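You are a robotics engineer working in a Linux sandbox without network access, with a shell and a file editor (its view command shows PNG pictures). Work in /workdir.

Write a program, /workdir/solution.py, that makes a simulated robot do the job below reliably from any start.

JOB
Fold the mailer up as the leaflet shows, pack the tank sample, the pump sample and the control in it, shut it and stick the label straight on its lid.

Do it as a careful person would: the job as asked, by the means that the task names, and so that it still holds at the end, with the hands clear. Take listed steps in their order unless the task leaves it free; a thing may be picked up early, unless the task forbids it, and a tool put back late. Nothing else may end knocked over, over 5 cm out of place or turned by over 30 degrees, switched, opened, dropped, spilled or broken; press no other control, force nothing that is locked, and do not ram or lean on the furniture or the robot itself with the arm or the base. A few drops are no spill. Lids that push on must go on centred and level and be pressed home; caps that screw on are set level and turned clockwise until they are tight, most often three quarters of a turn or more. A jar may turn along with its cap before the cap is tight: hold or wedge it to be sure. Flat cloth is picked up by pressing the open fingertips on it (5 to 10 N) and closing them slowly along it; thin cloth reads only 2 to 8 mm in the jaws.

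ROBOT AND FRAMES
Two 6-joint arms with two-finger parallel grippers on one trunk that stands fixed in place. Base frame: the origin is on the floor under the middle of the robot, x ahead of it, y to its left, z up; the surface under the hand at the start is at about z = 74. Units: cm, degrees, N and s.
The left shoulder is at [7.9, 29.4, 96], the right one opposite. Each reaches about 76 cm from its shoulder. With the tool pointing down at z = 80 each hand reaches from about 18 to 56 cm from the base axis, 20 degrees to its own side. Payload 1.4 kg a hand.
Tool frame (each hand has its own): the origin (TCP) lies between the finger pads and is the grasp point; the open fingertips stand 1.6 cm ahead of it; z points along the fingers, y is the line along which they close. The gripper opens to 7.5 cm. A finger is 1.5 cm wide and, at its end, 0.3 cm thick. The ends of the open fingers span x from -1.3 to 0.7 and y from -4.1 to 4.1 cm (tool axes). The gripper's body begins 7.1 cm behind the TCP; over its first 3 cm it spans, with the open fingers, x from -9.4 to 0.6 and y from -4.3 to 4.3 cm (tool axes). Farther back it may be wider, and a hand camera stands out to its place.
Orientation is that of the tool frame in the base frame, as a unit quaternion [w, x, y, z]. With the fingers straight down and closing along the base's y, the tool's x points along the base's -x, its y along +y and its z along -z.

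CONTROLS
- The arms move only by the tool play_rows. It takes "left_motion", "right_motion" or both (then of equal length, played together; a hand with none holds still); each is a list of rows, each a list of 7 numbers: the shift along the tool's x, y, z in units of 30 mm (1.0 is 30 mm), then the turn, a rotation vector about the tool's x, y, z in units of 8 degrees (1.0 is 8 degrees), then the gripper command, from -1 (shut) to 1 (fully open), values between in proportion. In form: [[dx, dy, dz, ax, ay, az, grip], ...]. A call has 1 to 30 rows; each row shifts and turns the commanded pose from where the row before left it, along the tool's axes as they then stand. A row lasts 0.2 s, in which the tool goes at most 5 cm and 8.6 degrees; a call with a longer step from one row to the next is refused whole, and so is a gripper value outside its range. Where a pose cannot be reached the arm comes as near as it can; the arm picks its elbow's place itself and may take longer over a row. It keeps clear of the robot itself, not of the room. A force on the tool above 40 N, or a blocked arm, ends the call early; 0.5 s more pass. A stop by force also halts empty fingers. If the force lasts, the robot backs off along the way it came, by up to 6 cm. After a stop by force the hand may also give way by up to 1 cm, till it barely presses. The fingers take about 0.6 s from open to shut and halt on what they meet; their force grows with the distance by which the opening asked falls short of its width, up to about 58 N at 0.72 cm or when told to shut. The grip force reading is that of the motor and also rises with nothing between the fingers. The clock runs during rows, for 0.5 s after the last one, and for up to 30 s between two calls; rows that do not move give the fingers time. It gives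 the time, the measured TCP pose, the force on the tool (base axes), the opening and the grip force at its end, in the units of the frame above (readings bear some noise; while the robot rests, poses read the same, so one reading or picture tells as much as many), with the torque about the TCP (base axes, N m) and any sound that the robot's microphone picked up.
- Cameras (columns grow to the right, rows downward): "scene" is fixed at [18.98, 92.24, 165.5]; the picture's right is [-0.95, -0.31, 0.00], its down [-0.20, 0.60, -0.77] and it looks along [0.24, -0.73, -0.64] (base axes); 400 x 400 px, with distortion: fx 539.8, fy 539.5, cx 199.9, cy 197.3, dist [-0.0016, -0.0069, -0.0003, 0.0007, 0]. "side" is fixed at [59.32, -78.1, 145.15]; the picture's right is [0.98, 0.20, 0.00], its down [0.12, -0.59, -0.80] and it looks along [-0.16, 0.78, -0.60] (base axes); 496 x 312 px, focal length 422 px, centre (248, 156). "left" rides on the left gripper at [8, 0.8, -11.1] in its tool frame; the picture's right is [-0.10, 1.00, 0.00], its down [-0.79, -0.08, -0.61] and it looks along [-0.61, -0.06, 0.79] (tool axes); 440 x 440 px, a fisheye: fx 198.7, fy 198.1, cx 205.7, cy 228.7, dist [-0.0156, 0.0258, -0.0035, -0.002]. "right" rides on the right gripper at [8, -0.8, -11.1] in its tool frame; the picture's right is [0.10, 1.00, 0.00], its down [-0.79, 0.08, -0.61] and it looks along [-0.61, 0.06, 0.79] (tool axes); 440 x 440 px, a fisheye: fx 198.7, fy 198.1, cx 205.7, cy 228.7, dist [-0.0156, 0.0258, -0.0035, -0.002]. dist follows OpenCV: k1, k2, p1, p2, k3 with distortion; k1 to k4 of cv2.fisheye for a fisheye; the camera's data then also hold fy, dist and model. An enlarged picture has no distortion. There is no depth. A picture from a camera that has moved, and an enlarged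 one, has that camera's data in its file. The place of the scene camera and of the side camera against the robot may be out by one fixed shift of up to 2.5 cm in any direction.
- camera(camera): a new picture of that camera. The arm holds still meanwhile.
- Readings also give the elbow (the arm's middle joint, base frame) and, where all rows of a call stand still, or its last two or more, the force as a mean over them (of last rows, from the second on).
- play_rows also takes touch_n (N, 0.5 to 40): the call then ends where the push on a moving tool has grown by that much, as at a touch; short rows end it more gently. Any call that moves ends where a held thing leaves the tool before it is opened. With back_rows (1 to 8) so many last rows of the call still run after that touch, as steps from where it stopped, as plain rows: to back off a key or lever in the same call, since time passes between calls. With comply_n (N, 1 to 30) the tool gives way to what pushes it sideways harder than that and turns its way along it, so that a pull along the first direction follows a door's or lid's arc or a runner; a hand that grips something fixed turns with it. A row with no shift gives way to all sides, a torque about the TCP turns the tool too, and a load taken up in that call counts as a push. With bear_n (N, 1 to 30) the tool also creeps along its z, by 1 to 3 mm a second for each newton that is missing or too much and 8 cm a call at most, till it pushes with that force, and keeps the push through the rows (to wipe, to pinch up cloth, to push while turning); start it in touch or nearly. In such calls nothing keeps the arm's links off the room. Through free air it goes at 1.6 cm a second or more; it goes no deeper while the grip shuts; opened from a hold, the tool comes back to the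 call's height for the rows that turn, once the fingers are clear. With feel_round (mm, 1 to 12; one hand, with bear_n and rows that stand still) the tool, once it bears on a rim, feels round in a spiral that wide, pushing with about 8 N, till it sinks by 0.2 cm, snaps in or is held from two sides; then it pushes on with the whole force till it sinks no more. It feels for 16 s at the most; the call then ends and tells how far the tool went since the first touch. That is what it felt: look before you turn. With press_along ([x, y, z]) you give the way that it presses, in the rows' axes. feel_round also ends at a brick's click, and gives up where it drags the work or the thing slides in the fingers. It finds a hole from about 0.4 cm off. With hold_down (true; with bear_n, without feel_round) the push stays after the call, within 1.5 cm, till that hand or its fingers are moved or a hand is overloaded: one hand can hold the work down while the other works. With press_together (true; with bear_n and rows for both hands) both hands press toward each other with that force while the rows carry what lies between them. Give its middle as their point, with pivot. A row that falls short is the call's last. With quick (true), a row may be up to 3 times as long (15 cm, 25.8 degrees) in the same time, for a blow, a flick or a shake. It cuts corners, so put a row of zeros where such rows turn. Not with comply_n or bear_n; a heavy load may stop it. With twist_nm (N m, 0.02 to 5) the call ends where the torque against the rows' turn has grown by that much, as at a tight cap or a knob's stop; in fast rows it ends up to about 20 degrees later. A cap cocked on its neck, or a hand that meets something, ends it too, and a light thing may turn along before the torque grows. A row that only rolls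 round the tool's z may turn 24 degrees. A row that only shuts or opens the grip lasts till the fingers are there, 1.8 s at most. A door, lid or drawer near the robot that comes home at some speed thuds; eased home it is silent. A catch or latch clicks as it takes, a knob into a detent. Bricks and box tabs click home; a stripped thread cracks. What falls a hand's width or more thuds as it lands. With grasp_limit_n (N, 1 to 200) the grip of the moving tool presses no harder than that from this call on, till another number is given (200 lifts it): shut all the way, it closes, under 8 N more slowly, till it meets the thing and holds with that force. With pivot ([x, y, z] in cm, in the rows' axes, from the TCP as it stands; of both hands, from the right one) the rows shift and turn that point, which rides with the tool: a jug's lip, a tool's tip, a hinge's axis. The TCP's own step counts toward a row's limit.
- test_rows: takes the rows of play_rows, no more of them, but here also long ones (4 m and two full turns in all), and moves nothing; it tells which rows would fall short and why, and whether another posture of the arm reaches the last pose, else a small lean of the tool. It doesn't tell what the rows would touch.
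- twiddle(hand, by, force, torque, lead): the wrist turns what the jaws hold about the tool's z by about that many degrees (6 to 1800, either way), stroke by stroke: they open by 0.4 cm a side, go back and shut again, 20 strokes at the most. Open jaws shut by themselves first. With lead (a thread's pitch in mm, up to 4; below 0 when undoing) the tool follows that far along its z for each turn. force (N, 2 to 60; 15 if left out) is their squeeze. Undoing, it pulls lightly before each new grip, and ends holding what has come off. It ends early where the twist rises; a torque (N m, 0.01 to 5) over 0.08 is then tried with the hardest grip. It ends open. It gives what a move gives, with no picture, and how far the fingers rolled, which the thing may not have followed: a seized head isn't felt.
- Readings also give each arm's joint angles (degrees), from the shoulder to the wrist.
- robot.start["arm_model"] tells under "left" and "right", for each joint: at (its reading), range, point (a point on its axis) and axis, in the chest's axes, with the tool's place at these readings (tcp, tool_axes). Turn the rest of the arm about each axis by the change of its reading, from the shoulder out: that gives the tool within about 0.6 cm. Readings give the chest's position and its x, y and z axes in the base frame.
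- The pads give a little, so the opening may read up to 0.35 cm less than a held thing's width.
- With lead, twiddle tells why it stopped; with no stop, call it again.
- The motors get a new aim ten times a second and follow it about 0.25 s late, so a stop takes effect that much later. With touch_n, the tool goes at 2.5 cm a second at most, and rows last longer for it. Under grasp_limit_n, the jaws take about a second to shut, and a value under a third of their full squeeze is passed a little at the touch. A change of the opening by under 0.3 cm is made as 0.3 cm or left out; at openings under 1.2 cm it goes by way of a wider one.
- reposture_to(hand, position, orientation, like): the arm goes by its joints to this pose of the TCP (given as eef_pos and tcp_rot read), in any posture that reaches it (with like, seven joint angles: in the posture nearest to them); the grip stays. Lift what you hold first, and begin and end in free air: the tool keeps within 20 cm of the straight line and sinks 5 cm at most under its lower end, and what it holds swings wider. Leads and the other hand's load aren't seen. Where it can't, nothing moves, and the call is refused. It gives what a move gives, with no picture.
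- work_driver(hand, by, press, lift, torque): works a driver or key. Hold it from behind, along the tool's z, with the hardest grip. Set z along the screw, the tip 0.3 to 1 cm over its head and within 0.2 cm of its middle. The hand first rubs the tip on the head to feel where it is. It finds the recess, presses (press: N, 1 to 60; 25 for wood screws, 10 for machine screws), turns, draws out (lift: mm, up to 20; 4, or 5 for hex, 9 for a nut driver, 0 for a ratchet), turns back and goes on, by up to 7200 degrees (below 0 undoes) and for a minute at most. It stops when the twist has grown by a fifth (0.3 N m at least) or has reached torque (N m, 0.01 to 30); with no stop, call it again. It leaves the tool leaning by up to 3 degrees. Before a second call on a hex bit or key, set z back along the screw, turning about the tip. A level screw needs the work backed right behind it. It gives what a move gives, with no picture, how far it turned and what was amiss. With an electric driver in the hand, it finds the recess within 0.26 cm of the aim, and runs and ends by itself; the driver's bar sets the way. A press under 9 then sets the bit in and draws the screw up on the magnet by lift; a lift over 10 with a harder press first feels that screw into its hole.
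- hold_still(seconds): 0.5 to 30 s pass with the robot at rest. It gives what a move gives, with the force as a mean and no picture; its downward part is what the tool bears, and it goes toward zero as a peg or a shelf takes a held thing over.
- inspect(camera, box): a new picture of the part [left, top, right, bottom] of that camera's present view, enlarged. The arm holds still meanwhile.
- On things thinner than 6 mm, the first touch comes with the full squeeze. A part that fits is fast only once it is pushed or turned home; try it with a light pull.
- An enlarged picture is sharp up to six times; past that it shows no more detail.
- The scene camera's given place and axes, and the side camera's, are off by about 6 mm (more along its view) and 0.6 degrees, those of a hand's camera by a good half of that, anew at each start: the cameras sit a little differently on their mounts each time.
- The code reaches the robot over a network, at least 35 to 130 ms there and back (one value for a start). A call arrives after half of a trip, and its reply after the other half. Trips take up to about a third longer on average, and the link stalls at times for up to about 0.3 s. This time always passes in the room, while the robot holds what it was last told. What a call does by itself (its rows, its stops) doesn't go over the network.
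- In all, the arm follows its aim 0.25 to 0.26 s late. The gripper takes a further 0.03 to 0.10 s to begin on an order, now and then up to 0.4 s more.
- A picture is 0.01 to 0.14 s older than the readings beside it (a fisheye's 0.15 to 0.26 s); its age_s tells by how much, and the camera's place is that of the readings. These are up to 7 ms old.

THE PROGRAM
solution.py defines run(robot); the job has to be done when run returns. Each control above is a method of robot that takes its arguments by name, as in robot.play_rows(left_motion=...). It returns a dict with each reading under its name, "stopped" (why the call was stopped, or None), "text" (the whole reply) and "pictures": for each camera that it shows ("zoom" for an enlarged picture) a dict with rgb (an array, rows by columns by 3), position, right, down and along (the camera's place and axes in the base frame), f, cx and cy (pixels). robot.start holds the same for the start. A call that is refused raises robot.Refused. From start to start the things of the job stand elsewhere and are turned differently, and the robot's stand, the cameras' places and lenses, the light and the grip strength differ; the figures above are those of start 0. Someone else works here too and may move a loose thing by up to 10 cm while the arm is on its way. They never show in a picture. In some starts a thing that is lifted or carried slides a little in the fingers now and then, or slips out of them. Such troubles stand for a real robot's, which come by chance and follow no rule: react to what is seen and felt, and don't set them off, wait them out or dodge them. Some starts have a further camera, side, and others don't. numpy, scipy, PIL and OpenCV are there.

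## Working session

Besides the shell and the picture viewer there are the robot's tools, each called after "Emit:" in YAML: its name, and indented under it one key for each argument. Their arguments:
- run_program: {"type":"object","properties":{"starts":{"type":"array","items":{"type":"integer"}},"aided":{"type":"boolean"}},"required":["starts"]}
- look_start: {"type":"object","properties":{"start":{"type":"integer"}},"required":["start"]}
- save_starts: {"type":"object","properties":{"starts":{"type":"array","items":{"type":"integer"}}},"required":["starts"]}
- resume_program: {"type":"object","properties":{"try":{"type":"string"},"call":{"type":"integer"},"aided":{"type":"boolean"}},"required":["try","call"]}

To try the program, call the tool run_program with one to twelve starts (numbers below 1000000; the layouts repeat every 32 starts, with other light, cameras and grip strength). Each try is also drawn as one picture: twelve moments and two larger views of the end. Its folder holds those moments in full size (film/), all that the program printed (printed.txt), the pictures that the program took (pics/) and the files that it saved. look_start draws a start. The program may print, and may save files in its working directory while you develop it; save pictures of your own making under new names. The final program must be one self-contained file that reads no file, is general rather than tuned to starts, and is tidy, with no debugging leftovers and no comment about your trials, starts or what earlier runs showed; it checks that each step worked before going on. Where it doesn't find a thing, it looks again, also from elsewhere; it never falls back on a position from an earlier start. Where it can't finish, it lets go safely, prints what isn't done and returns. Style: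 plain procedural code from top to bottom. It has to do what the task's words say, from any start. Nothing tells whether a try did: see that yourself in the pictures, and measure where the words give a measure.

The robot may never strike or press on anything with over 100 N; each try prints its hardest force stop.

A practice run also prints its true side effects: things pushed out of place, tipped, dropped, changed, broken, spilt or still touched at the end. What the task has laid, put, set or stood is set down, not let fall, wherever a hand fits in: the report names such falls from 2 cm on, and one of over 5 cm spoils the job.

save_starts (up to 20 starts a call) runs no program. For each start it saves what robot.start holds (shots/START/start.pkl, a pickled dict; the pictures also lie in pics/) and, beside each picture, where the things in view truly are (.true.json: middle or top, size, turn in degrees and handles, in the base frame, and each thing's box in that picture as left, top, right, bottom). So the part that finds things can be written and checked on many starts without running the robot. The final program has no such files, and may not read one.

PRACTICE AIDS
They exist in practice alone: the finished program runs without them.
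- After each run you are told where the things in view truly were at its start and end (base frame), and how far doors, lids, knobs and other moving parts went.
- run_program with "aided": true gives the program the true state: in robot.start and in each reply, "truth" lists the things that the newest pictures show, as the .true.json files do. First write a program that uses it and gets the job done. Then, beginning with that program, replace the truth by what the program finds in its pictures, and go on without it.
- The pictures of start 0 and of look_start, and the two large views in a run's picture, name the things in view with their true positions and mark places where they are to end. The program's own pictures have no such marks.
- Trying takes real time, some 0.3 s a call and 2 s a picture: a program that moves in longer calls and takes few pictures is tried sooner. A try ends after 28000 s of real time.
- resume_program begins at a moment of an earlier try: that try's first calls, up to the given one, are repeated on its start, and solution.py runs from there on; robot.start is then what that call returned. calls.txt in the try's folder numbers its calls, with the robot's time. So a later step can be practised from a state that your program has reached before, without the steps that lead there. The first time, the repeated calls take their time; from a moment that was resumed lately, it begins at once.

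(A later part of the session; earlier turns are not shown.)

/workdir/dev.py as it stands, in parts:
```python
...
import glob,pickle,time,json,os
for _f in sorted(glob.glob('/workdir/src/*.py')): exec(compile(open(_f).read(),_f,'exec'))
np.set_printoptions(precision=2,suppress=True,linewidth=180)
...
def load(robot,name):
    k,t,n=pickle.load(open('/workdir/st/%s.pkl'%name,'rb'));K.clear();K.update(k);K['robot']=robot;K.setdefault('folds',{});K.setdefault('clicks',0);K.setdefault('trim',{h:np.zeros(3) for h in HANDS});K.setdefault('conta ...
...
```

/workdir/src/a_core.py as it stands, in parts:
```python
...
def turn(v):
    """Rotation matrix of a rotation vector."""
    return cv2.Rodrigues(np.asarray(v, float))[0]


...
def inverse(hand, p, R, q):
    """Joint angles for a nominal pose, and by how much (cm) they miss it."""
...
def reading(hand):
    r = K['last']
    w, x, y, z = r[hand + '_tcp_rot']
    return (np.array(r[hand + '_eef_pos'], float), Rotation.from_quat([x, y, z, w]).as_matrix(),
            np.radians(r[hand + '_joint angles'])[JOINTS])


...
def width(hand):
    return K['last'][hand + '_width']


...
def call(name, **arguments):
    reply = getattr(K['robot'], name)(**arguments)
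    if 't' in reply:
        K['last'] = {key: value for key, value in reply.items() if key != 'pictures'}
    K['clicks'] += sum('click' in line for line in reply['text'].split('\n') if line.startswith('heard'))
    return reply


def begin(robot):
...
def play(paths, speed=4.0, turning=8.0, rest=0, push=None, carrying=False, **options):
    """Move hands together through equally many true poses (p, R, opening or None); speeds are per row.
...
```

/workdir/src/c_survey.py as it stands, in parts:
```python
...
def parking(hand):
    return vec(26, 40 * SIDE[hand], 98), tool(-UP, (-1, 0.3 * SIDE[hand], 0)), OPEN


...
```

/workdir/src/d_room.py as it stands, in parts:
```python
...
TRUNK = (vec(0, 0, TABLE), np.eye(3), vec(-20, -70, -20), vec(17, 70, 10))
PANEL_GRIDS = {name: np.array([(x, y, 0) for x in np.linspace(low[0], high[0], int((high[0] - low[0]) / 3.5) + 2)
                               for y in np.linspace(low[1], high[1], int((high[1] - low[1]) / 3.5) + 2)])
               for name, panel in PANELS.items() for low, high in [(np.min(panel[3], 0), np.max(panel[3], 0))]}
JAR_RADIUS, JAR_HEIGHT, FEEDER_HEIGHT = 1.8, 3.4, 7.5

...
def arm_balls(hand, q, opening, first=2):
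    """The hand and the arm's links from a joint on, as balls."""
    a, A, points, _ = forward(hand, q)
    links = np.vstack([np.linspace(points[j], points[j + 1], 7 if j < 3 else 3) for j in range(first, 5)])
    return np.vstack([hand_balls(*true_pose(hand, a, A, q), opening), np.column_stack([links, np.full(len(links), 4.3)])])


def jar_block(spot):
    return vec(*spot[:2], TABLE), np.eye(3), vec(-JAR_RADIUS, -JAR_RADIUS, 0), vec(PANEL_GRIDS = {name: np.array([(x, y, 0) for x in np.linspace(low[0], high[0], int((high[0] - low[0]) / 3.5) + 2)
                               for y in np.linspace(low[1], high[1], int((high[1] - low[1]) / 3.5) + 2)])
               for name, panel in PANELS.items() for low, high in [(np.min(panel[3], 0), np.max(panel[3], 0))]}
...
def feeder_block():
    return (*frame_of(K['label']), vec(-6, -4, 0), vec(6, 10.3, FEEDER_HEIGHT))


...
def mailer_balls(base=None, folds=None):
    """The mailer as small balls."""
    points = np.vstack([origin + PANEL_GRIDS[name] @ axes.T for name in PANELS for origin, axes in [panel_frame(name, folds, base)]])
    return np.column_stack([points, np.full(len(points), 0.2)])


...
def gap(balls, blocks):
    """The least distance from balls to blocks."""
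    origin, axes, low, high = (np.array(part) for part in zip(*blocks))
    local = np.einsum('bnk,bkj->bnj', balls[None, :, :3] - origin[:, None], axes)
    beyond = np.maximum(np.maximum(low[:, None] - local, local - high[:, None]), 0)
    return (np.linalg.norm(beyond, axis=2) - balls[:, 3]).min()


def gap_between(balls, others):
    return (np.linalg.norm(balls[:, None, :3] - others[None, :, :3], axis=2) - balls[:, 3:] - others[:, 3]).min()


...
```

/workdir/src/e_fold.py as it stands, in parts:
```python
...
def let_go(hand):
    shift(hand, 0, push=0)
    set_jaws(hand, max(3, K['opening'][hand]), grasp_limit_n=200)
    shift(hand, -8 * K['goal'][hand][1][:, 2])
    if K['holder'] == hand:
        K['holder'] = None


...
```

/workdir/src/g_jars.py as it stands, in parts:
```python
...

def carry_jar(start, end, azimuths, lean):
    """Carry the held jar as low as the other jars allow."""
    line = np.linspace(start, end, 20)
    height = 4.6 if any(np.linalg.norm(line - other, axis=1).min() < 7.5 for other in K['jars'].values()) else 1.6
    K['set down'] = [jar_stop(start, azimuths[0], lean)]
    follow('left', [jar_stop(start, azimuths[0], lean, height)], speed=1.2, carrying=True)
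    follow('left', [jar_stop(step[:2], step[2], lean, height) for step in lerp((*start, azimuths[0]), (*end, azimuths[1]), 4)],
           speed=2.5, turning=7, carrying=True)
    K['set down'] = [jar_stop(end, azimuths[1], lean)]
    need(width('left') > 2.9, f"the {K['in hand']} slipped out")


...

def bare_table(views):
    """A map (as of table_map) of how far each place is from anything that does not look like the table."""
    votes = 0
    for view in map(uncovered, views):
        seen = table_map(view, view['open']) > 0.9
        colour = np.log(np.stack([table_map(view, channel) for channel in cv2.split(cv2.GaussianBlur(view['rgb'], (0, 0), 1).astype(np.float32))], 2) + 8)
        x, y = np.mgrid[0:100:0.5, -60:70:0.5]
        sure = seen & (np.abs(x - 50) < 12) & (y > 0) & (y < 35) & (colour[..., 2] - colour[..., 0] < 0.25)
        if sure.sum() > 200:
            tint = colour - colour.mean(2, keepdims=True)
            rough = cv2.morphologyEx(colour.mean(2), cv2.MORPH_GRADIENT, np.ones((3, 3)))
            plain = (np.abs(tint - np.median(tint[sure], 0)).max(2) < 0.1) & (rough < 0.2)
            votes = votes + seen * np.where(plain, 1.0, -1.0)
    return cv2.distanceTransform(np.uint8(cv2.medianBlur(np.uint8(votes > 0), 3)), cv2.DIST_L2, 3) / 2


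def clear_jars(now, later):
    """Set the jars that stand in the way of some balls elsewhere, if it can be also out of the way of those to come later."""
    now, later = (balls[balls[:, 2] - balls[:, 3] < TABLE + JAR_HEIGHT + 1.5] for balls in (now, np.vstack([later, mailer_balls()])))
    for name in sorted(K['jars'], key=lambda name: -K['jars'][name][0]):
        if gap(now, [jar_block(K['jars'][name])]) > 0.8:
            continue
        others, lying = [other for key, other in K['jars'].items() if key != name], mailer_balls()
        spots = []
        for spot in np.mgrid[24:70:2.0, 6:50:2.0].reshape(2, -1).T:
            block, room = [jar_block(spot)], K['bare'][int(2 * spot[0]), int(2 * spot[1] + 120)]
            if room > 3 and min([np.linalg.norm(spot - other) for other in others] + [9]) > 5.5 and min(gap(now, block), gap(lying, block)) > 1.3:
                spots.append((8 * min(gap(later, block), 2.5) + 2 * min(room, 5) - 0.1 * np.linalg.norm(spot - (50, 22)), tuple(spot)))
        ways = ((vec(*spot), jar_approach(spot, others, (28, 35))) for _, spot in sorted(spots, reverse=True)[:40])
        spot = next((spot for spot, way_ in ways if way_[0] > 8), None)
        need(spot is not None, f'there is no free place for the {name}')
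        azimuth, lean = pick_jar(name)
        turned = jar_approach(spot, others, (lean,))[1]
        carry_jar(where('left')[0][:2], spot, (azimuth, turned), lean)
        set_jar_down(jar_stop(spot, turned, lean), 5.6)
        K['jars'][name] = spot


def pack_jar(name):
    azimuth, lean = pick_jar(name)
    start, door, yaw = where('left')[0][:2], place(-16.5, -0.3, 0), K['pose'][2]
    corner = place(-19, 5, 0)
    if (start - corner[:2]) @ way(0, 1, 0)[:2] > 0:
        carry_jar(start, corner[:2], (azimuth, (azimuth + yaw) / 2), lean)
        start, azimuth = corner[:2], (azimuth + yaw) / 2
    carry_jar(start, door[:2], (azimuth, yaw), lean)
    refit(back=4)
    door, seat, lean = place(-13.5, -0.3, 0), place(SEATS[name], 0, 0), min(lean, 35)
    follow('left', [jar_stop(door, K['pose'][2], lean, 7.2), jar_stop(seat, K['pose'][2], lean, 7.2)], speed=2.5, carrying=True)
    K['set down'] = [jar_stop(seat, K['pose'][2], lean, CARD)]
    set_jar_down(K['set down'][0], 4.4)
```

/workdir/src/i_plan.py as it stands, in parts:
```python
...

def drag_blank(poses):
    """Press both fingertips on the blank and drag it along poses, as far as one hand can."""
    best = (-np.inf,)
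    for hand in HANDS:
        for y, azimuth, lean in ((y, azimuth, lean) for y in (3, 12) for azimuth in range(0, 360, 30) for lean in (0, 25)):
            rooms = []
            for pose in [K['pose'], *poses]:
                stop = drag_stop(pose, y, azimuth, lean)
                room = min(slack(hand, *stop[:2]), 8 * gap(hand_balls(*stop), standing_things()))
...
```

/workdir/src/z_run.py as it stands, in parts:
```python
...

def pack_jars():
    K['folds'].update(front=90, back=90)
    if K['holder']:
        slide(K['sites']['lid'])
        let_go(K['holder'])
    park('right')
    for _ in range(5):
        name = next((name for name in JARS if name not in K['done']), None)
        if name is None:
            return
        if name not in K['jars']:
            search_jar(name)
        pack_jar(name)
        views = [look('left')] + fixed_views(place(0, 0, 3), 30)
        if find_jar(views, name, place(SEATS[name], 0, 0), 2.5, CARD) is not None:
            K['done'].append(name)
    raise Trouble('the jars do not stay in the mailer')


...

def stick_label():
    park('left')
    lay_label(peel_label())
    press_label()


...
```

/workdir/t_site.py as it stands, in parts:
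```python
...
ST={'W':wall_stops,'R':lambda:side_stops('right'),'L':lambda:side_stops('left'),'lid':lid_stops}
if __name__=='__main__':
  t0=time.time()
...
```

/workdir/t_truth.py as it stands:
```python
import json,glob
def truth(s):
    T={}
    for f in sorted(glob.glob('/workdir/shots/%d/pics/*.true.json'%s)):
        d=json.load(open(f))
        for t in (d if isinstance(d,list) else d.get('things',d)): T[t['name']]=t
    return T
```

```bash
cd /workdir; python - <<'E'
s=open('src/d_room.py').read()
i=s.index("vec(PANEL_GRIDS");j=s.index("JAR_RADIUS, JAR",i+10)
s=s[:i]+'vec('+s[j:]
open('src/d_room.py','w').write(s)
E
sed -n 8,34p src/d_room.py; cat > dry.py <<'E'
# kinematic dry run of the whole job with vision replaced by the truth
import sys,glob,pickle,time
G={}
for f in sorted(glob.glob('/workdir/src/*.py')): exec(compile(open(f).read(),f,'exec'),G)
globals().update({k:v for k,v in G.items() if not k.startswith('__')})
from t_truth import truth
np.set_printoptions(precision=1,suppress=True,linewidth=200,formatter={'float':lambda x:'%g'%round(x+0.0,1)})
class Fake:
    class Refused(Exception): pass
    def __init__(s,start):
        s.start=start;s.r={k:v for k,v in start.items() if k!='pictures'};s.r['t']=0;s.cmd={};s.log={};s.step='';s.calls=0;s.pics=0
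    def note(s,k,v):
        d=s.log.setdefault(s.step,{});d[k]=min(d.get(k,99),v)
    def setp(s,h,p,R,w=None):
        q,miss=inverse(h,p,R,reading(h)[2]);s.cmd[h]=(p,R)
        lim=K['arm'][h]['range'];s.note('slack',-10*miss if miss>0.9 else np.degrees(np.minimum(q-lim[:,0],lim[:,1]-q)).min())
        x,y,z,ww=Rotation.from_matrix(R).as_quat();a=np.zeros(7);a[JOINTS]=np.degrees(q)
        s.r.update({h+'_eef_pos':p,h+'_tcp_rot':[ww,x,y,z],h+'_joint angles':a});K['last']=s.r
        if w is not None: s.r[h+'_width']=max(w,3.5 if s.step in('x',) or K.get('jarmode') else 0.5)
    def play_rows(s,**a):
        s.calls+=1;n=len(a.get('left_motion') or a.get('right_motion'));s.r['t']+=0.2*n+0.7
        for i in range(n):
            for h in HANDS:
                if h+'_motion' in a:
                    r=np.array(a[h+'_motion'][i]);p,R=s.cmd.get(h) or reading(h)[:2]
                    s.setp(h,p+R@r[:3]*3,R@turn(np.radians(r[3:6]*8)),(r[6]+1)/2*7.5)
            if i%2==0 or i==n-1:
                B={h:arm_balls(h,reading(h)[2],width(h)) for h in HANDS}
                for h in HANDS:
                    if K['label'] is not None and s.step!='stick_label': s.note('feeder',gap(B[h],[feeder_block()]))
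                    if K['jars'] and not K.get('jarmode'): s.note('jars',gap(B[h],[jar_block(j) for j in K['jars'].values()]))
                    s.note('trunk',gap(B[h][12:],[TRUNK]))
                s.note('arms',gap_between(*B.values()))
        return dict(s.r,stopped=None,text='heard click' if a.get('grasp_limit_n')==10 else '')
    def reposture_to(s,**a): return dict(s.r,stopped=None,text='')
def dry(n,verbose=True):
    st=pickle.load(open(f'/workdir/shots/{n}/start.pkl','rb'));T=truth(n);rb=Fake(st);begin(rb);K['last']=rb.r
    P=vec(*T['mailer']['centre'][:2],T['mailer']['yaw']);K['pose']=P
    def pics(k): rb.pics+=k
    G.update(look=lambda *a:pics(1),fixed_views=lambda *a:[pics(2)],refit=lambda *a,**k:pics(2+len(a)),
      find_jar=lambda v,name,near=None,*a:(vec(*T[name]['centre'][:2]) if near is None else near[:2]),find_label=lambda *a:vec(*T['label']['centre'][:2],T['label']['yaw']),measure_label_grip=lambda g:g)
    x,y=np.mgrid[0:100:0.5,-60:70:0.5];edge=mailer_balls()[:,0].min()-1
    ymax=max(37,max(T[j]['centre'][1] for j in JARS)+4)
    if 'white lead' in T: ymax=min(c[1] for c in T['white lead']['corners'])
    G['bare_table']=lambda v:cv2.distanceTransform(np.uint8((x>edge)&(x<edge+43+10*(y>24))&(y<ymax-3*(x>edge+30))),cv2.DIST_L2,3)/2
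    moves=[]
    for nm in('clear_jars','pack_jar'):
        def wrapd(f):
            def g(*a):
                K['jarmode']=True
                try: return f(*a)
                finally: K['jarmode']=False
            return g
        G[nm]=wrapd(globals()[nm])
    G['carry_jar']=lambda a,b,*r:(moves.append('%s%s'%(K['in hand'][0],b)) if rb.step!='pack_jars' else 0,carry_jar(a,b,*r))[1]
    G['drag_blank']=lambda p:(drag_blank(p),moves.append('drag%s'%K['pose']))[0]
    sq=[]
    G['print']=lambda *a:sq.append('%s:%s%s'%(rb.step[:12],a[1][0],a[2]))
    play({h:[parking(h)] for h in HANDS});t0=time.time()
    try:
        for step in STEPS[1:]:
            rb.step=step.__name__;step()
    except Trouble as e: print('  TROUBLE',rb.step,e)
    print(n,' '.join('%s%s'%(k[0],v) for k,v in K.get('sites',{}).items()),*moves,'t=%d calls=%d pics=%d cpu=%d'%(rb.r['t'],rb.calls,rb.pics,time.time()-t0))
    lim=dict(slack=3,feeder=0.7,jars=0.5,trunk=0.5,arms=-1.2)
    bad=['%s:%s=%.1f'%(s_[:14],k,v) for s_,d in rb.log.items() for k,v in d.items() if v<lim[k]]
    if bad or sq: print('     ',*bad,'| squeeze' if sq else '',*sq)
if __name__=='__main__':
    for n in (map(int,sys.argv[1:]) if sys.argv[1:] else range(32)): dry(n)
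E
time python dry.py 29 3
```

```text
HAND_BALLS = np.array([(x, y, -8.6, 2.2) for x in (-7.6, -4.4, -1.2) for y in (-2.8, 0, 2.8)]
                      + [(-4.4, 0, z, 3.5) for z in (-12.5, -15.5, -18.5)] + [(2, 0, -13.3, 1.3), (5, 0, -12.3, 1.3), (8, 0, -11.3, 2.2)])
TRUNK = (vec(0, 0, TABLE), np.eye(3), vec(-20, -70, -20), vec(17, 70, 10))
PANEL_GRIDS = {name: np.array([(x, y, 0) for x in np.linspace(low[0], high[0], int((high[0] - low[0]) / 3.5) + 2)
                               for y in np.linspace(low[1], high[1], int((high[1] - low[1]) / 3.5) + 2)])
               for name, panel in PANELS.items() for low, high in [(np.min(panel[3], 0), np.max(panel[3], 0))]}
JAR_RADIUS, JAR_HEIGHT, FEEDER_HEIGHT = 1.8, 3.4, 7.5


def hand_balls(p, R, opening):
    finger = FINGER_BALLS + (0, opening / 2, 0, 0)
    balls = np.vstack([finger, finger * (1, -1, 1, 1), HAND_BALLS])
    return np.column_stack([p + balls[:, :3] @ R.T, balls[:, 3]])


def arm_balls(hand, q, opening, first=2):
    """The hand and the arm's links from a joint on, as balls."""
    a, A, points, _ = forward(hand, q)
    links = np.vstack([np.linspace(points[j], points[j + 1], 7 if j < 3 else 3) for j in range(first, 5)])
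    return np.vstack([hand_balls(*true_pose(hand, a, A, q), opening), np.column_stack([links, np.full(len(links), 4.3)])])


def jar_block(spot):
    return vec(*spot[:2], TABLE), np.eye(3), vec(-JAR_RADIUS, -JAR_RADIUS, 0), vec(JAR_RADIUS, JAR_RADIUS, JAR_HEIGHT)


def feeder_block():Traceback (most recent call last):
  File "/workdir/dry.py", line 69, in <module>
    for n in (map(int,sys.argv[1:]) if sys.argv[1:] else range(32)): dry(n)
                                                                     ~~~^^^
  File "/workdir/dry.py", line 62, in dry
    rb.step=step.__name__;step()
                          ~~~~^^
  File "/workdir/src/z_run.py", line 27, in lift_front_wall
    poses, room = route(K['sites']['pry'])
                  ~~~~~^^^^^^^^^^^^^^^^^^^
  File "/workdir/src/i_plan.py", line 70, in route
    for turning in [short] + [short - 360 * np.sign(short)] * (abs(short) > 130):
                             ~~~~~~~~~~~~~~~~~~~~~~~~~~~~~~~^~~~~~~~~~~~~~~~~~~~
TypeError: can't multiply sequence by non-int of type 'numpy.bool'

real	0m1.765s
user	0m1.906s
sys	0m0.038s
```

```bash
cd /workdir; sed -i 's/for turning in \[short\] + \[short - 360 \* np.sign(short)\] \* (abs(short) > 130):/for turning in (short, short - 360 * np.sign(short)) if abs(short) > 130 else (short,):/' src/i_plan.py; export OMP_NUM_THREADS=1; (python dry.py $(seq 0 15) > d1.txt 2>&1 &) ; timeout 550 python dry.py $(seq 16 31) > d2.txt 2>&1; sleep 15; cat d1.txt d2.txt | cut -c1-420
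```

```text
0 w[40.5 0 -90] p[36 -4 -90] r[40.5 2 -80] l[40.5 -2 -90] l[40.5 0 -90] p[52 26] t=584 calls=304 pics=77 cpu=8
      lift_front_wal:slack=1.3 fold_right_ear:slack=0.1 pack_jars:arms=-2.0 shut_lid:slack=2.6 stick_label:trunk=0.4 
1 w[40.5 0 -90] p[36 -4 -90] r[40.5 0 -90] l[40.5 -2 -90] l[40.5 0 -90] t[56 26] drag[36 -4 -90] c[52 32] t=628 calls=319 pics=82 cpu=11
      pack_jars:arms=-2.0 shut_lid:slack=2.6 stick_label:trunk=0.4 
2 w[40.5 0 -90] p[36 -4 -90] r[36 6 -80] l[40.5 -2 -90] l[40.5 0 -90] drag[36 -4 -90] t[52 26] t=604 calls=314 pics=83 cpu=9
      stand_front_wa:trunk=0.3 pack_jars:arms=-2.0 shut_lid:slack=2.6 stick_label:trunk=0.4 
3 w[40.5 0 -90] p[36 -4 -90] r[40.5 4 -80] l[40.5 -2 -90] l[40.5 0 -90] drag[36 -4 -90] t=603 calls=307 pics=82 cpu=10
      fold_right_ear:slack=0.3 pack_jars:arms=-2.0 shut_lid:slack=2.6 stick_label:trunk=0.4 
4 w[40.5 0 -90] p[36 -4 -90] r[40.5 0 -90] l[40.5 -2 -90] l[40.5 0 -90] c[52 26] t[58 26] drag[36 -4 -90] t=617 calls=318 pics=82 cpu=10
      pack_jars:arms=-2.0 shut_lid:slack=2.7 stick_label:trunk=0.4 
5 w[37.5 0 -90] p[33 0 -80] r[37.5 10 -70] l[40.5 -2 -90] l[40.5 0 -90] drag[33 0 -80] t=590 calls=304 pics=82 cpu=10
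      raise_back_wal:trunk=-0.2 pack_jars:arms=-2.0 shut_lid:slack=2.7 stick_label:trunk=0.4 
6 w[40.5 2 -90] p[36 0 -100] r[39 4 -80] l[40.5 -2 -90] l[40.5 0 -90] c[52 28] drag[36 0 -100] t=618 calls=315 pics=83 cpu=13
      fold_right_ear:feeder=0.4 pack_jars:slack=-334.0 pack_jars:arms=-2.0 fold_right_win:slack=-385.6 shut_lid:slack=-348.0 stick_label:trunk=0.4 
7 w[40.5 0 -90] p[34.5 -2 -90] r[40.5 0 -90] l[40.5 -2 -90] l[40.5 0 -90] drag[34.5 -2 -90] t[58 28] t=602 calls=310 pics=81 cpu=9
      fold_left_ears:jars=-0.3 pack_jars:arms=-2.0 shut_lid:slack=2.7 stick_label:slack=0.8 stick_label:trunk=0.5 
8 w[40.5 0 -90] p[36 -4 -90] r[40.5 0 -90] l[40.5 -2 -90] l[40.5 0 -90] p[52 26] drag[36 -4 -90] t[58 26] c[40 30] t=634 calls=326 pics=83 cpu=11
      pack_jars:arms=-2.0 shut_lid:slack=2.6 
9 w[40.5 4 -90] p[34.5 4 -100] r[37.5 14 -80] l[40.5 -2 -90] l[40.5 0 -90] t[52 30] drag[34.5 4 -100] c[58 30] t=627 calls=321 pics=84 cpu=15
      raise_back_wal:trunk=0.2 stand_front_wa:jars=-2.1 fold_right_ear:jars=-2.2 fold_right_sid:jars=-2.2 fold_left_ears:jars=-2.2 pack_jars:arms=-2.0 shut_lid:slack=2.7 stick_label:slack=0.8 stick_label:trunk=0.5 
10 w[40.5 0 -90] p[34.5 -2 -90] r[40.5 0 -90] l[40.5 -2 -90] l[40.5 0 -90] c[52 26] t[58 26] drag[34.5 -2 -90] p[40 30] t=629 calls=325 pics=83 cpu=9
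      pack_jars:arms=-2.0 shut_lid:slack=2.6 stick_label:trunk=0.4 
11 w[40.5 0 -90] p[36 -4 -90] r[40.5 0 -90] l[40.5 -2 -90] l[40.5 0 -90] drag[36 -4 -90] p[52 26] t=606 calls=311 pics=81 cpu=10
      pack_jars:arms=-2.0 shut_lid:slack=2.6 stick_label:trunk=0.4 
12 w[40.5 0 -90] p[36 -4 -90] r[40.5 0 -90] l[40.5 -2 -90] l[40.5 0 -90] drag[36 -4 -90] p[54 26] t=608 calls=310 pics=81 cpu=10
      pack_jars:arms=-2.0 shut_lid:slack=2.6 stick_label:trunk=0.3 
13 w[40.5 0 -90] p[36 -4 -90] r[40.5 0 -90] l[40.5 -2 -90] l[40.5 0 -90] drag[36 -4 -90] p[60 24] t=608 calls=310 pics=81 cpu=10
      pack_jars:arms=-2.0 shut_lid:slack=2.6 stick_label:trunk=0.4 
14 w[40.5 4 -90] p[34.5 4 -100] r[34.5 14 -70] l[40.5 -2 -90] l[40.5 0 -90] t[60 28] p[66 28] c[30 32] drag[34.5 4 -100] t=657 calls=332 pics=85 cpu=16
      raise_back_wal:trunk=0.2 stand_front_wa:jars=-0.5 stand_front_wa:trunk=-0.4 fold_right_sid:jars=-0.7 fold_left_ears:jars=-0.7 pack_jars:arms=-2.0 shut_lid:slack=2.7 
15 w[40.5 0 -90] p[34.5 -2 -90] r[40.5 2 -100] l[40.5 -2 -90] l[40.5 0 -90] drag[34.5 -2 -90] t=598 calls=304 pics=82 cpu=12
      fold_right_sid:feeder=0.5 pack_jars:slack=-76.5 pack_jars:arms=-1.9 shut_lid:slack=2.7 stick_label:slack=0.1 
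16 w[40.5 0 -90] p[36 -4 -90] r[40.5 4 -80] l[40.5 -2 -90] l[40.5 0 -90] p[54 26] c[50 30] drag[36 -4 -90] t=611 calls=319 pics=84 cpu=10
      fold_right_ear:slack=0.4 pack_jars:arms=-2.0 shut_lid:slack=2.6 stick_label:trunk=0.4 
17 w[40.5 0 -90] p[34.5 -2 -90] r[43.5 4 -80] l[40.5 -2 -90] l[40.5 0 -90] c[52 26] drag[34.5 -2 -90] t[58 28] t=618 calls=320 pics=84 cpu=10
      pack_jars:arms=-2.1 shut_lid:slack=2.7 
18 w[37.5 6 -90] p[33 2 -90] r[34.5 8 -80] l[39 -4 -90] l[40.5 0 -90] drag[33 2 -90] t=583 calls=299 pics=82 cpu=10
      raise_back_wal:trunk=-0.5 stand_front_wa:trunk=-0.6 fold_right_ear:feeder=-0.0 fold_right_sid:jars=0.1 fold_left_ears:jars=0.1 pack_jars:arms=-2.9 shut_lid:slack=2.7 stick_label:trunk=0.4 
19 w[40.5 10 -80] p[36 6 -110] r[34.5 8 -90] l[40.5 -2 -90] l[40.5 0 -90] drag[36 6 -110] t=589 calls=303 pics=82 cpu=13
      stand_front_wa:trunk=-0.9 fold_right_ear:feeder=-0.0 fold_right_sid:trunk=0.1 fold_left_ears:feeder=-0.3 fold_left_side:feeder=-0.9 pack_jars:feeder=-0.5 pack_jars:arms=-1.9 shut_lid:slack=2.6 stick_label:trunk=0.4 
20 w[40.5 0 -90] p[39 -6 -100] r[40.5 0 -90] l[40.5 -2 -90] l[40.5 0 -90] drag[39 -6 -100] t=585 calls=299 pics=80 cpu=11
      pack_jars:arms=-2.0 shut_lid:slack=2.6 stick_label:trunk=0.4 
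21 w[40.5 8 -80] p[33 6 -100] r[33 8 -90] l[40.5 -2 -90] l[40.5 0 -90] p[64 34] drag[33 6 -100] t=609 calls=312 pics=83 cpu=15
      raise_back_wal:jars=-0.0 raise_back_wal:trunk=-1.0 stand_front_wa:jars=-1.3 stand_front_wa:trunk=-2.0 fold_right_ear:feeder=0.4 fold_right_ear:jars=-1.3 fold_right_ear:trunk=-0.6 fold_right_sid:feeder=-0.2 fold_right_sid:jars=-1.5 fold_right_sid:trunk=-1.2 fold_left_ears:jars=-1.5 fold_left_ears:trunk=-0.3 fold_left_side:feeder=-0.0 pack_jars:feeder=0.6 pack_jars:arms=-1.9 shut_lid:slack=2.6 
22 w[39 6 -90] p[33 6 -100] r[39 8 -90] l[40.5 -2 -90] l[40.5 0 -90] drag[33 6 -100] t=582 calls=301 pics=82 cpu=10
      raise_back_wal:slack=1.8 raise_back_wal:trunk=-1.0 pack_jars:arms=-1.9 shut_lid:slack=2.7 stick_label:trunk=0.4 
23 w[40.5 12 -80] p[33 6 -100] r[36 10 -90] l[42 0 -90] l[40.5 0 -90] drag[33 6 -100] p[64 30] t=607 calls=310 pics=81 cpu=13
      raise_back_wal:trunk=-1.0 stand_front_wa:trunk=0.5 fold_right_ear:feeder=0.4 fold_left_ears:feeder=-0.5 fold_left_side:feeder=-1.3 pack_jars:feeder=-0.8 shut_lid:slack=0.6 
24 w[37.5 6 -90] p[33 0 -80] r[36 12 -80] l[40.5 -2 -90] l[40.5 0 -90] drag[33 0 -80] t=582 calls=301 pics=82 cpu=13
      raise_back_wal:trunk=-0.2 stand_front_wa:trunk=0.3 pack_jars:arms=-1.9 shut_lid:slack=2.7 stick_label:trunk=0.4 
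25 w[39 4 -90] p[33 2 -90] r[37.5 8 -90] l[40.5 -2 -90] l[40.5 0 -90] c[52 28] drag[33 2 -90] p[58 30] t=630 calls=323 pics=84 cpu=12
      :slack=2.7 raise_back_wal:trunk=-0.5 pack_jars:arms=-1.8 shut_lid:slack=2.7 stick_label:trunk=0.4 
26 w[40.5 0 -90] p[36 -4 -90] r[40.5 2 -100] l[40.5 -2 -90] l[40.5 0 -90] drag[36 -4 -90] t[44 30] t=600 calls=311 pics=83 cpu=11
      fold_right_sid:jars=-0.1 fold_left_ears:jars=-0.8 pack_jars:arms=-1.9 shut_lid:slack=2.6 stick_label:trunk=0.4 
27 w[42 4 -80] p[36 6 -110] r[36 14 -70] l[40.5 -2 -90] l[40.5 0 -90] t[50 30] p[60 28] c[66 28] drag[36 6 -110] t=643 calls=331 pics=85 cpu=14
      fold_left_side:feeder=-0.1 pack_jars:feeder=0.4 pack_jars:arms=-2.0 shut_lid:slack=2.7 stick_label:trunk=0.4 
28 w[39 4 -90] p[33 2 -90] r[39 14 -80] l[40.5 -2 -90] l[40.5 0 -90] drag[33 2 -90] t[52 28] t=604 calls=313 pics=83 cpu=14
      raise_back_wal:trunk=-0.5 pack_jars:arms=-2.0 shut_lid:slack=2.6 stick_label:trunk=0.3 
29 w[40.5 0 -90] p[36 -4 -90] r[40.5 6 -80] l[40.5 -2 -90] l[40.5 0 -90] c[52 26] drag[36 -4 -90] p[56 30] t=625 calls=323 pics=84 cpu=10
      fold_right_ear:slack=2.8 pack_jars:arms=-2.0 shut_lid:slack=2.7 stick_label:trunk=0.4 
30 w[40.5 0 -90] p[34.5 4 -100] r[39 2 -90] l[40.5 -2 -90] l[40.5 0 -90] drag[34.5 4 -100] t=592 calls=305 pics=82 cpu=15
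      raise_back_wal:trunk=0.2 pack_jars:arms=-2.0 shut_lid:slack=2.6 stick_label:trunk=0.4 
31 w[40.5 0 -90] p[40.5 6 -60] r[40.5 0 -90] l[40.5 -2 -90] l[40.5 0 -90] drag[40.5 6 -60] t=581 calls=299 pics=80 cpu=17
      lift_front_wal:slack=-302.5 raise_back_wal:slack=-356.5 stand_front_wa:slack=-344.3 stand_front_wa:trunk=-2.3 fold_right_ear:slack=-372.3 fold_right_ear:feeder=-0.4 fold_right_ear:trunk=-2.5 fold_right_sid:slack=-285.8 fold_right_sid:feeder=-0.3 fold_left_ears:slack=-349.8 fold_left_side:slack=-248.1 pack_jars:slack=-432.4 pack_jars:feeder=0.6 fold_right_win:slack=-425.7 fold_right_win:feeder=-0.4 shut_lid:slac
```

```bash
cd /workdir; ls; wc -l src/*; cat src/a_core.py
```

```text
__pycache__
calan.py
calan2.py
calan3.py
d1.txt
d2.txt
dev.py
dry.py
ex.py
fing.py
fitcoll.py
kin.py
lib.py
mont.py
old_dev.py
old_fold_v1.py
old_lid_P2.py
pics
pics.sh
planB.py
planC.py
planD.py
pp.sh
runs
shots
sites.pkl
solution.py
src
src_v1
src_v2
st
st_a.pkl
start0
t.py
t_col.py
t_find.py
t_fit.py
t_site.py
t_site2.py
t_site3.py
t_things.py
t_top.py
t_truth.py
t_turn.py
t_x.py
v
views
vis.py
   346 src/a_core.py
   253 src/b_cam.py
   106 src/c_survey.py
    71 src/d_mailer.py
   107 src/d_room.py
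   136 src/d_sight.py
   121 src/d_things.py
   340 src/e_fold.py
   159 src/f_lid.py
   139 src/g_jars.py
   112 src/h_label.py
   117 src/i_plan.py
   175 src/z_run.py
  2182 total
"""Fold a roll-end mailer, pack three sample jars in it, shut it and label it."""
import re

import cv2
import numpy as np
from scipy.ndimage import map_coordinates
from scipy.optimize import least_squares
from scipy.spatial.transform import Rotation

HANDS = ('left', 'right')
SIDE = {'left': 1, 'right': -1}
OTHER = {'left': 'right', 'right': 'left'}
TABLE = 74.0
UP = np.array([0.0, 0.0, 1.0])
JOINTS = [0, 1, 3, 4, 5, 6]
STIFFNESS = np.array([80, 80, 80, 17, 12, 12])
OPEN, SHUT = 7.5, 0.08

# All that the program knows: readings, commanded poses, calibration and the mailer's state.
K = {}


class Trouble(Exception):
    """A step that cannot be finished."""


def need(condition, complaint):
    if not condition:
        raise Trouble(complaint)


# ---------------------------------------------------------------- geometry

def vec(*v):
    return np.array(v, float)


def unit(v):
    v = np.asarray(v, float)
    return v / np.linalg.norm(v)


def cross(a, b):
    return np.array([a[1] * b[2] - a[2] * b[1], a[2] * b[0] - a[0] * b[2], a[0] * b[1] - a[1] * b[0]])


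def turn(v):
    """Rotation matrix of a rotation vector."""
    return cv2.Rodrigues(np.asarray(v, float))[0]


def spin(axis, degrees):
    return turn(unit(axis) * np.radians(degrees))


def rotvec(R):
    v = vec(R[2, 1] - R[1, 2], R[0, 2] - R[2, 0], R[1, 0] - R[0, 1]) / 2
    s, c = np.linalg.norm(v), (np.trace(R) - 1) / 2
    if c < -0.9:
        return Rotation.from_matrix(R).as_rotvec()
    return v if s < 1e-9 else v * np.arctan2(s, c) / s


def angle_between(A, B):
    return np.degrees(np.linalg.norm(rotvec(A.T @ B)))


def wrap(degrees):
    return (degrees + 180) % 360 - 180


def sin(degrees):
    return np.sin(np.radians(degrees))


def cos(degrees):
    return np.cos(np.radians(degrees))


def tan(degrees):
    return np.tan(np.radians(degrees))


def lerp(a, b, count):
    return [tuple(np.add(a, np.subtract(b, a) * k / count)) for k in range(1, count + 1)]


def tool(fingers, camera_side):
    """Tool axes from the way the fingers point and the side that the hand camera is on."""
    z = unit(fingers)
    x = unit(np.asarray(camera_side, float) - z * np.dot(camera_side, z))
    return np.column_stack([x, cross(z, x), z])


# ---------------------------------------------------------------- arm model

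def read_arm(model, chest):
    u, _, v = np.linalg.svd(np.array(model['tool_axes']).T)
    return dict(at=np.radians(model['at'])[JOINTS], range=np.radians(model['range'])[JOINTS],
                point=np.array(model['point'])[JOINTS] + chest, axis=[unit(model['axis'][j]) for j in JOINTS],
                tcp=np.array(model['tcp']) + chest, axes=u @ v)


def forward(hand, q):
    """Nominal tool pose for joint angles, with each joint's point and axis."""
    arm = K['arm'][hand]
    R, t = np.eye(3), np.zeros(3)
    points, axes = np.empty((6, 3)), np.empty((6, 3))
    for j in range(6):
        p, a = arm['point'][j], arm['axis'][j]
        points[j], axes[j] = R @ p + t, R @ a
        Q = turn(a * (q[j] - arm['at'][j]))
        t = t + R @ (p - Q @ p)
        R = R @ Q
    return R @ arm['tcp'] + t, R @ arm['axes'], points, axes


def inverse(hand, p, R, q):
    """Joint angles for a nominal pose, and by how much (cm) they miss it."""
    limits = K['arm'][hand]['range']
    for _ in range(40):
        a, A, points, axes = forward(hand, q)
        error = np.r_[p - a, 15 * rotvec(R @ A.T)]
        if np.linalg.norm(error) < 0.02:
            break
        J = np.vstack([np.cross(axes, a - points).T, 15 * axes.T])
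        step = np.linalg.solve(J.T @ J + 0.3 * np.eye(6), J.T @ error)
        new = np.clip(q + step * min(1, 0.4 / np.abs(step).max()), limits[:, 0], limits[:, 1])
        if np.abs(new - q).max() < 1e-4:
            break
        q = new
    return q, np.linalg.norm(error)


# An arm's error: joint offsets, shift and turn of its mount, give of the joints under their
# own weight, shift and turn of the hand camera. These are the values to expect and their spread.
ERROR_MEAN = np.r_[np.zeros(6), 0, 0, 0, 0, -0.018, 0, np.radians([0, 0.05, 0.1, 0.3, 0.15, 0]), np.zeros(6)]
ERROR_SPREAD = np.r_[np.radians([0.6, 0.9, 1.2, 4.5, 2.5, 2.5]), 1.2, 0.6, 0.4, 0.006, 0.012, 0.004,
                     np.radians([0.001, 0.05, 0.15, 0.2, 0.2, 0.001]), 0.35, 0.35, 0.4, 0.006, 0.006, 0.006]


def weight_torques(points, axes, p, R):
    masses = ((1.2, (points[1] + points[2]) / 2), (0.9, (points[2] + points[3]) / 2),
              (0.45, (points[3] + points[4]) / 2), (0.4, points[5]), (0.7, p + R @ vec(-4, 0, -10)))
    torques = np.zeros(6)
    for j in range(1, 6):
        arm = sum(m * (c - points[j]) for m, c in masses[j - 1:])
        torques[j] = 0.0981 * (arm[0] * axes[j][1] - arm[1] * axes[j][0])
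    return torques


def true_pose(hand, p, R, q, error=None):
    """Where the tool truly is when it reads (p, R) at joint angles q."""
    e = K['error'][hand] if error is None else error
    a, A, points, axes = forward(hand, q)
    b, B, _, _ = forward(hand, q + e[:6] + e[12:18] * weight_torques(points, axes, a, A))
    mount, foot = turn(e[9:12]), K['arm'][hand]['point'][0]
    return foot + e[6:9] + mount @ (b + p - a - foot), mount @ B @ A.T @ R


def reading_for(hand, p, R, q):
    """The reading at which the tool truly is at (p, R), with its joint angles and their miss."""
    a, A, _, _ = forward(hand, q)
    for _ in range(4):
        b, B = true_pose(hand, a, A, q)
        if np.linalg.norm(p - b) + 0.25 * angle_between(B, R) < 0.03:
            return a, A, q, 0.0
        a, A = a + p - b, R @ B.T @ A
        q, miss = inverse(hand, a, A, q)
    return a, A, q, miss


def reading(hand):
    r = K['last']
    w, x, y, z = r[hand + '_tcp_rot']
    return (np.array(r[hand + '_eef_pos'], float), Rotation.from_quat([x, y, z, w]).as_matrix(),
            np.radians(r[hand + '_joint angles'])[JOINTS])


def where(hand):
    return true_pose(hand, *reading(hand))


def width(hand):
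    return K['last'][hand + '_width']


def posture(hand, p, R):
    """Joint angles at which the tool truly is at a pose, and by how much they miss it."""
    foot, best = K['arm'][hand]['point'][0], (None, np.inf)
    wrist = p + R @ vec(-4.4, 0, -24) - foot
    for pitch, roll in ((90, 0), (45, 60), (45, -60)):
        start = np.radians([-SIDE[hand] * np.degrees(np.arctan2(wrist[1], wrist[0])), 35, 100, 30, pitch, roll])
        if best[1] > 5:
            best = min(best, reading_for(hand, p, R, start)[2:], key=lambda found: found[1])
    return best


def slack(hand, p, R):
    """Degrees that the joints have left at a pose; below 0 if it is out of reach."""
    q, miss = posture(hand, p, R)
    if miss > 0.1:
        return -10 * miss
    limits = K['arm'][hand]['range']
    room = np.degrees(np.minimum(q - limits[:, 0], limits[:, 1] - q))
    return (room - [0, 0, 12, 0, 8, 0]).min()


# ---------------------------------------------------------------- moving

def call(name, **arguments):
    reply = getattr(K['robot'], name)(**arguments)
    if 't' in reply:
        K['last'] = {key: value for key, value in reply.items() if key != 'pictures'}
    K['clicks'] += sum('click' in line for line in reply['text'].split('\n') if line.startswith('heard'))
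    return reply


def begin(robot):
    start = robot.start
    cameras = {name: view_of(picture) for name, picture in start['pictures'].items() if name not in HANDS}
    K.clear()
    K.update(robot=robot, last=start, clicks=0, command={}, goal={}, push={}, trim={},
             contact={hand: vec(0, 0, 1.6) for hand in HANDS}, opening={hand: OPEN for hand in HANDS},
             arm={hand: read_arm(start['arm_model'][hand], np.array(start['chest position'])) for hand in HANDS},
             error={hand: ERROR_MEAN.copy() for hand in HANDS}, sights=[], tips={}, mount={}, holder=None, done=[],
             cameras=cameras, fixed={name: np.zeros(6) for name in cameras}, pose=None, folds={}, jars={}, label=None)
    for hand in HANDS:
        resume_from_reading(hand)


def resume_from_reading(hand):
    K['command'][hand] = reading(hand)
    K['goal'][hand] = where(hand)
    K['push'][hand], K['trim'][hand] = np.zeros(6), np.zeros(3)


def give(hand, q, push):
    """The shift and turn by which the soft arm has to be sent beyond a pose to push there with a force and a moment."""
    p, R, points, axes = forward(hand, q)
    bend = (np.cross(axes, p + R @ K['contact'][hand] - points) @ push[:3] / 100 + axes @ push[3:]) / STIFFNESS
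    return np.r_[bend @ np.cross(axes, p - points), bend @ axes]


def play(paths, speed=4.0, turning=8.0, rest=0, push=None, carrying=False, **options):
    """Move hands together through equally many true poses (p, R, opening or None); speeds are per row.

    A hand's push (N) is built up on the way to the first pose and stays. Returns whether all of them were within reach."""
    hands = list(paths)
    rows, marks = {hand: [] for hand in hands}, {hand: [] for hand in hands}
    goal, command, opening = dict(K['goal']), dict(K['command']), dict(K['opening'])
    pushed = dict(K['push'])
    push = dict(pushed, **{hand: np.r_[force, np.zeros(6)][:6] for hand, force in (push or {}).items()})

    def add_row(hand, p, R, force):
        a, A, q = command[hand]
        b, B, q, _ = reading_for(hand, p + K['trim'][hand], R, q)
        beyond = give(hand, q, force)
        shift, twist = A.T @ (b + beyond[:3] - a), np.degrees(rotvec(A.T @ turn(beyond[3:]) @ B))
        part = min(1, 4.95 / max(np.linalg.norm(shift), 1e-6), 8.55 / max(np.linalg.norm(twist), 1e-6))
        command[hand] = a + A @ shift * part, A @ turn(np.radians(twist) * part), q
        grip = float(np.clip(opening[hand] / OPEN * 2 - 1, -1, 1))
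        rows[hand].append([*(shift * part / 3).tolist(), *(twist * part / 8).tolist(), grip])
        marks[hand].append((command[hand], (p, R), opening[hand], force))

    for stops in zip(*paths.values()):
        count = 1
        for hand, (p, R, _) in zip(hands, stops):
            count = max(count, np.linalg.norm(p - goal[hand][0]) / speed, angle_between(goal[hand][1], R) / turning,
                        np.linalg.norm(push[hand] - pushed[hand]) / 5)
        count = int(np.ceil(count - 1e-6))
        for hand, (p, R, wide) in zip(hands, stops):
            a, A = goal[hand]
            opening[hand] = opening[hand] if wide is None else wide
            for f in np.arange(1, count + 1) / count:
                K['trim'][hand] = K['trim'][hand] * np.exp(-np.linalg.norm(p - a) / count / 8)
                add_row(hand, a + (p - a) * f, A @ turn(rotvec(A.T @ R) * f), pushed[hand] + (push[hand] - pushed[hand]) * f)
            goal[hand], pushed[hand] = (p, R), push[hand]
    for hand in hands:
        rows[hand] += [[0.0] * 6 + rows[hand][-1][6:]] * rest
        marks[hand] += marks[hand][-1:] * rest
    done, total = 0, len(rows[hands[0]])
    while done < total:
        reply = call('play_rows', **{hand + '_motion': rows[hand][done:done + 30] for hand in hands}, **options)
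        cut = bool(reply['stopped']) or 'out of reach' in reply['text']
        folded_away = re.search(r'stopped in row (\d+).*held thing left', reply['text']) if not carrying else None
        done = min(done + (int(folded_away[1]) if folded_away else 30), total)
        for hand in hands:
            K['command'][hand], K['goal'][hand], K['opening'][hand], K['push'][hand] = marks[hand][done - 1]
            if cut and not folded_away:
                resume_from_reading(hand)
        for hand in hands if cut else ():
            realign(hand)
        if reply['stopped'] and not folded_away:
            raise Trouble(f"the {' and the '.join(hands)} hand was stopped ({reply['stopped']})")
        if cut and not folded_away:
            return False
    return True


def follow(hand, stops, push=None, **options):
    return play({hand: stops}, push=None if push is None else {hand: push}, **options)


def move(hand, p, R=None, opening=None, **options):
    return follow(hand, [(p, K['goal'][hand][1] if R is None else R, opening)], **options)


def shift(hand, by, **options):
    return move(hand, K['goal'][hand][0] + by, **options)


def set_jaws(hand, opening, rest=2, **options):
    return move(hand, K['goal'][hand][0], None, opening, rest=rest, **options)


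def realign(hand):
    """After a stop only the robot knows the commanded pose. Set it anew, with the hand in free air."""
    p, R, _ = K['command'][hand]
    x, y, z, w = Rotation.from_matrix(R).as_quat().tolist()
    try:
        call('reposture_to', hand=hand, position=p.tolist(), orientation=[w, x, y, z], like=K['last'][hand + '_joint angles'])
    except K['robot'].Refused:
        resume_from_reading(hand)


def settle(hand):
    """Take out what the joints' friction has left between a free hand and its goal, for the moves nearby."""
    miss = K['goal'][hand][0] - where(hand)[0]
    if np.linalg.norm(miss) < 0.8:
        K['trim'][hand] = K['trim'][hand] + miss


def lag(hand):
    """The shift and turn from where a hand is to its goal."""
    (p, R), (a, A) = K['goal'][hand], where(hand)
    return np.r_[p - a, rotvec(R @ A.T)]


def needed_push(hand, most):
    """The push that would bring a loaded hand to its goal, up to a force."""
    soft = np.column_stack([give(hand, K['command'][hand][2], load) for load in np.eye(6)])
    scale = vec(1, 1, 1, 0.05, 0.05, 0.05)
    A = soft * scale / scale[:, None]
    push = K['push'][hand] + scale * np.linalg.solve(A.T @ A + 1e-4 * np.eye(6), A.T @ (lag(hand) / scale))
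    return push * min(1, most / np.linalg.norm(push[:3]))
```

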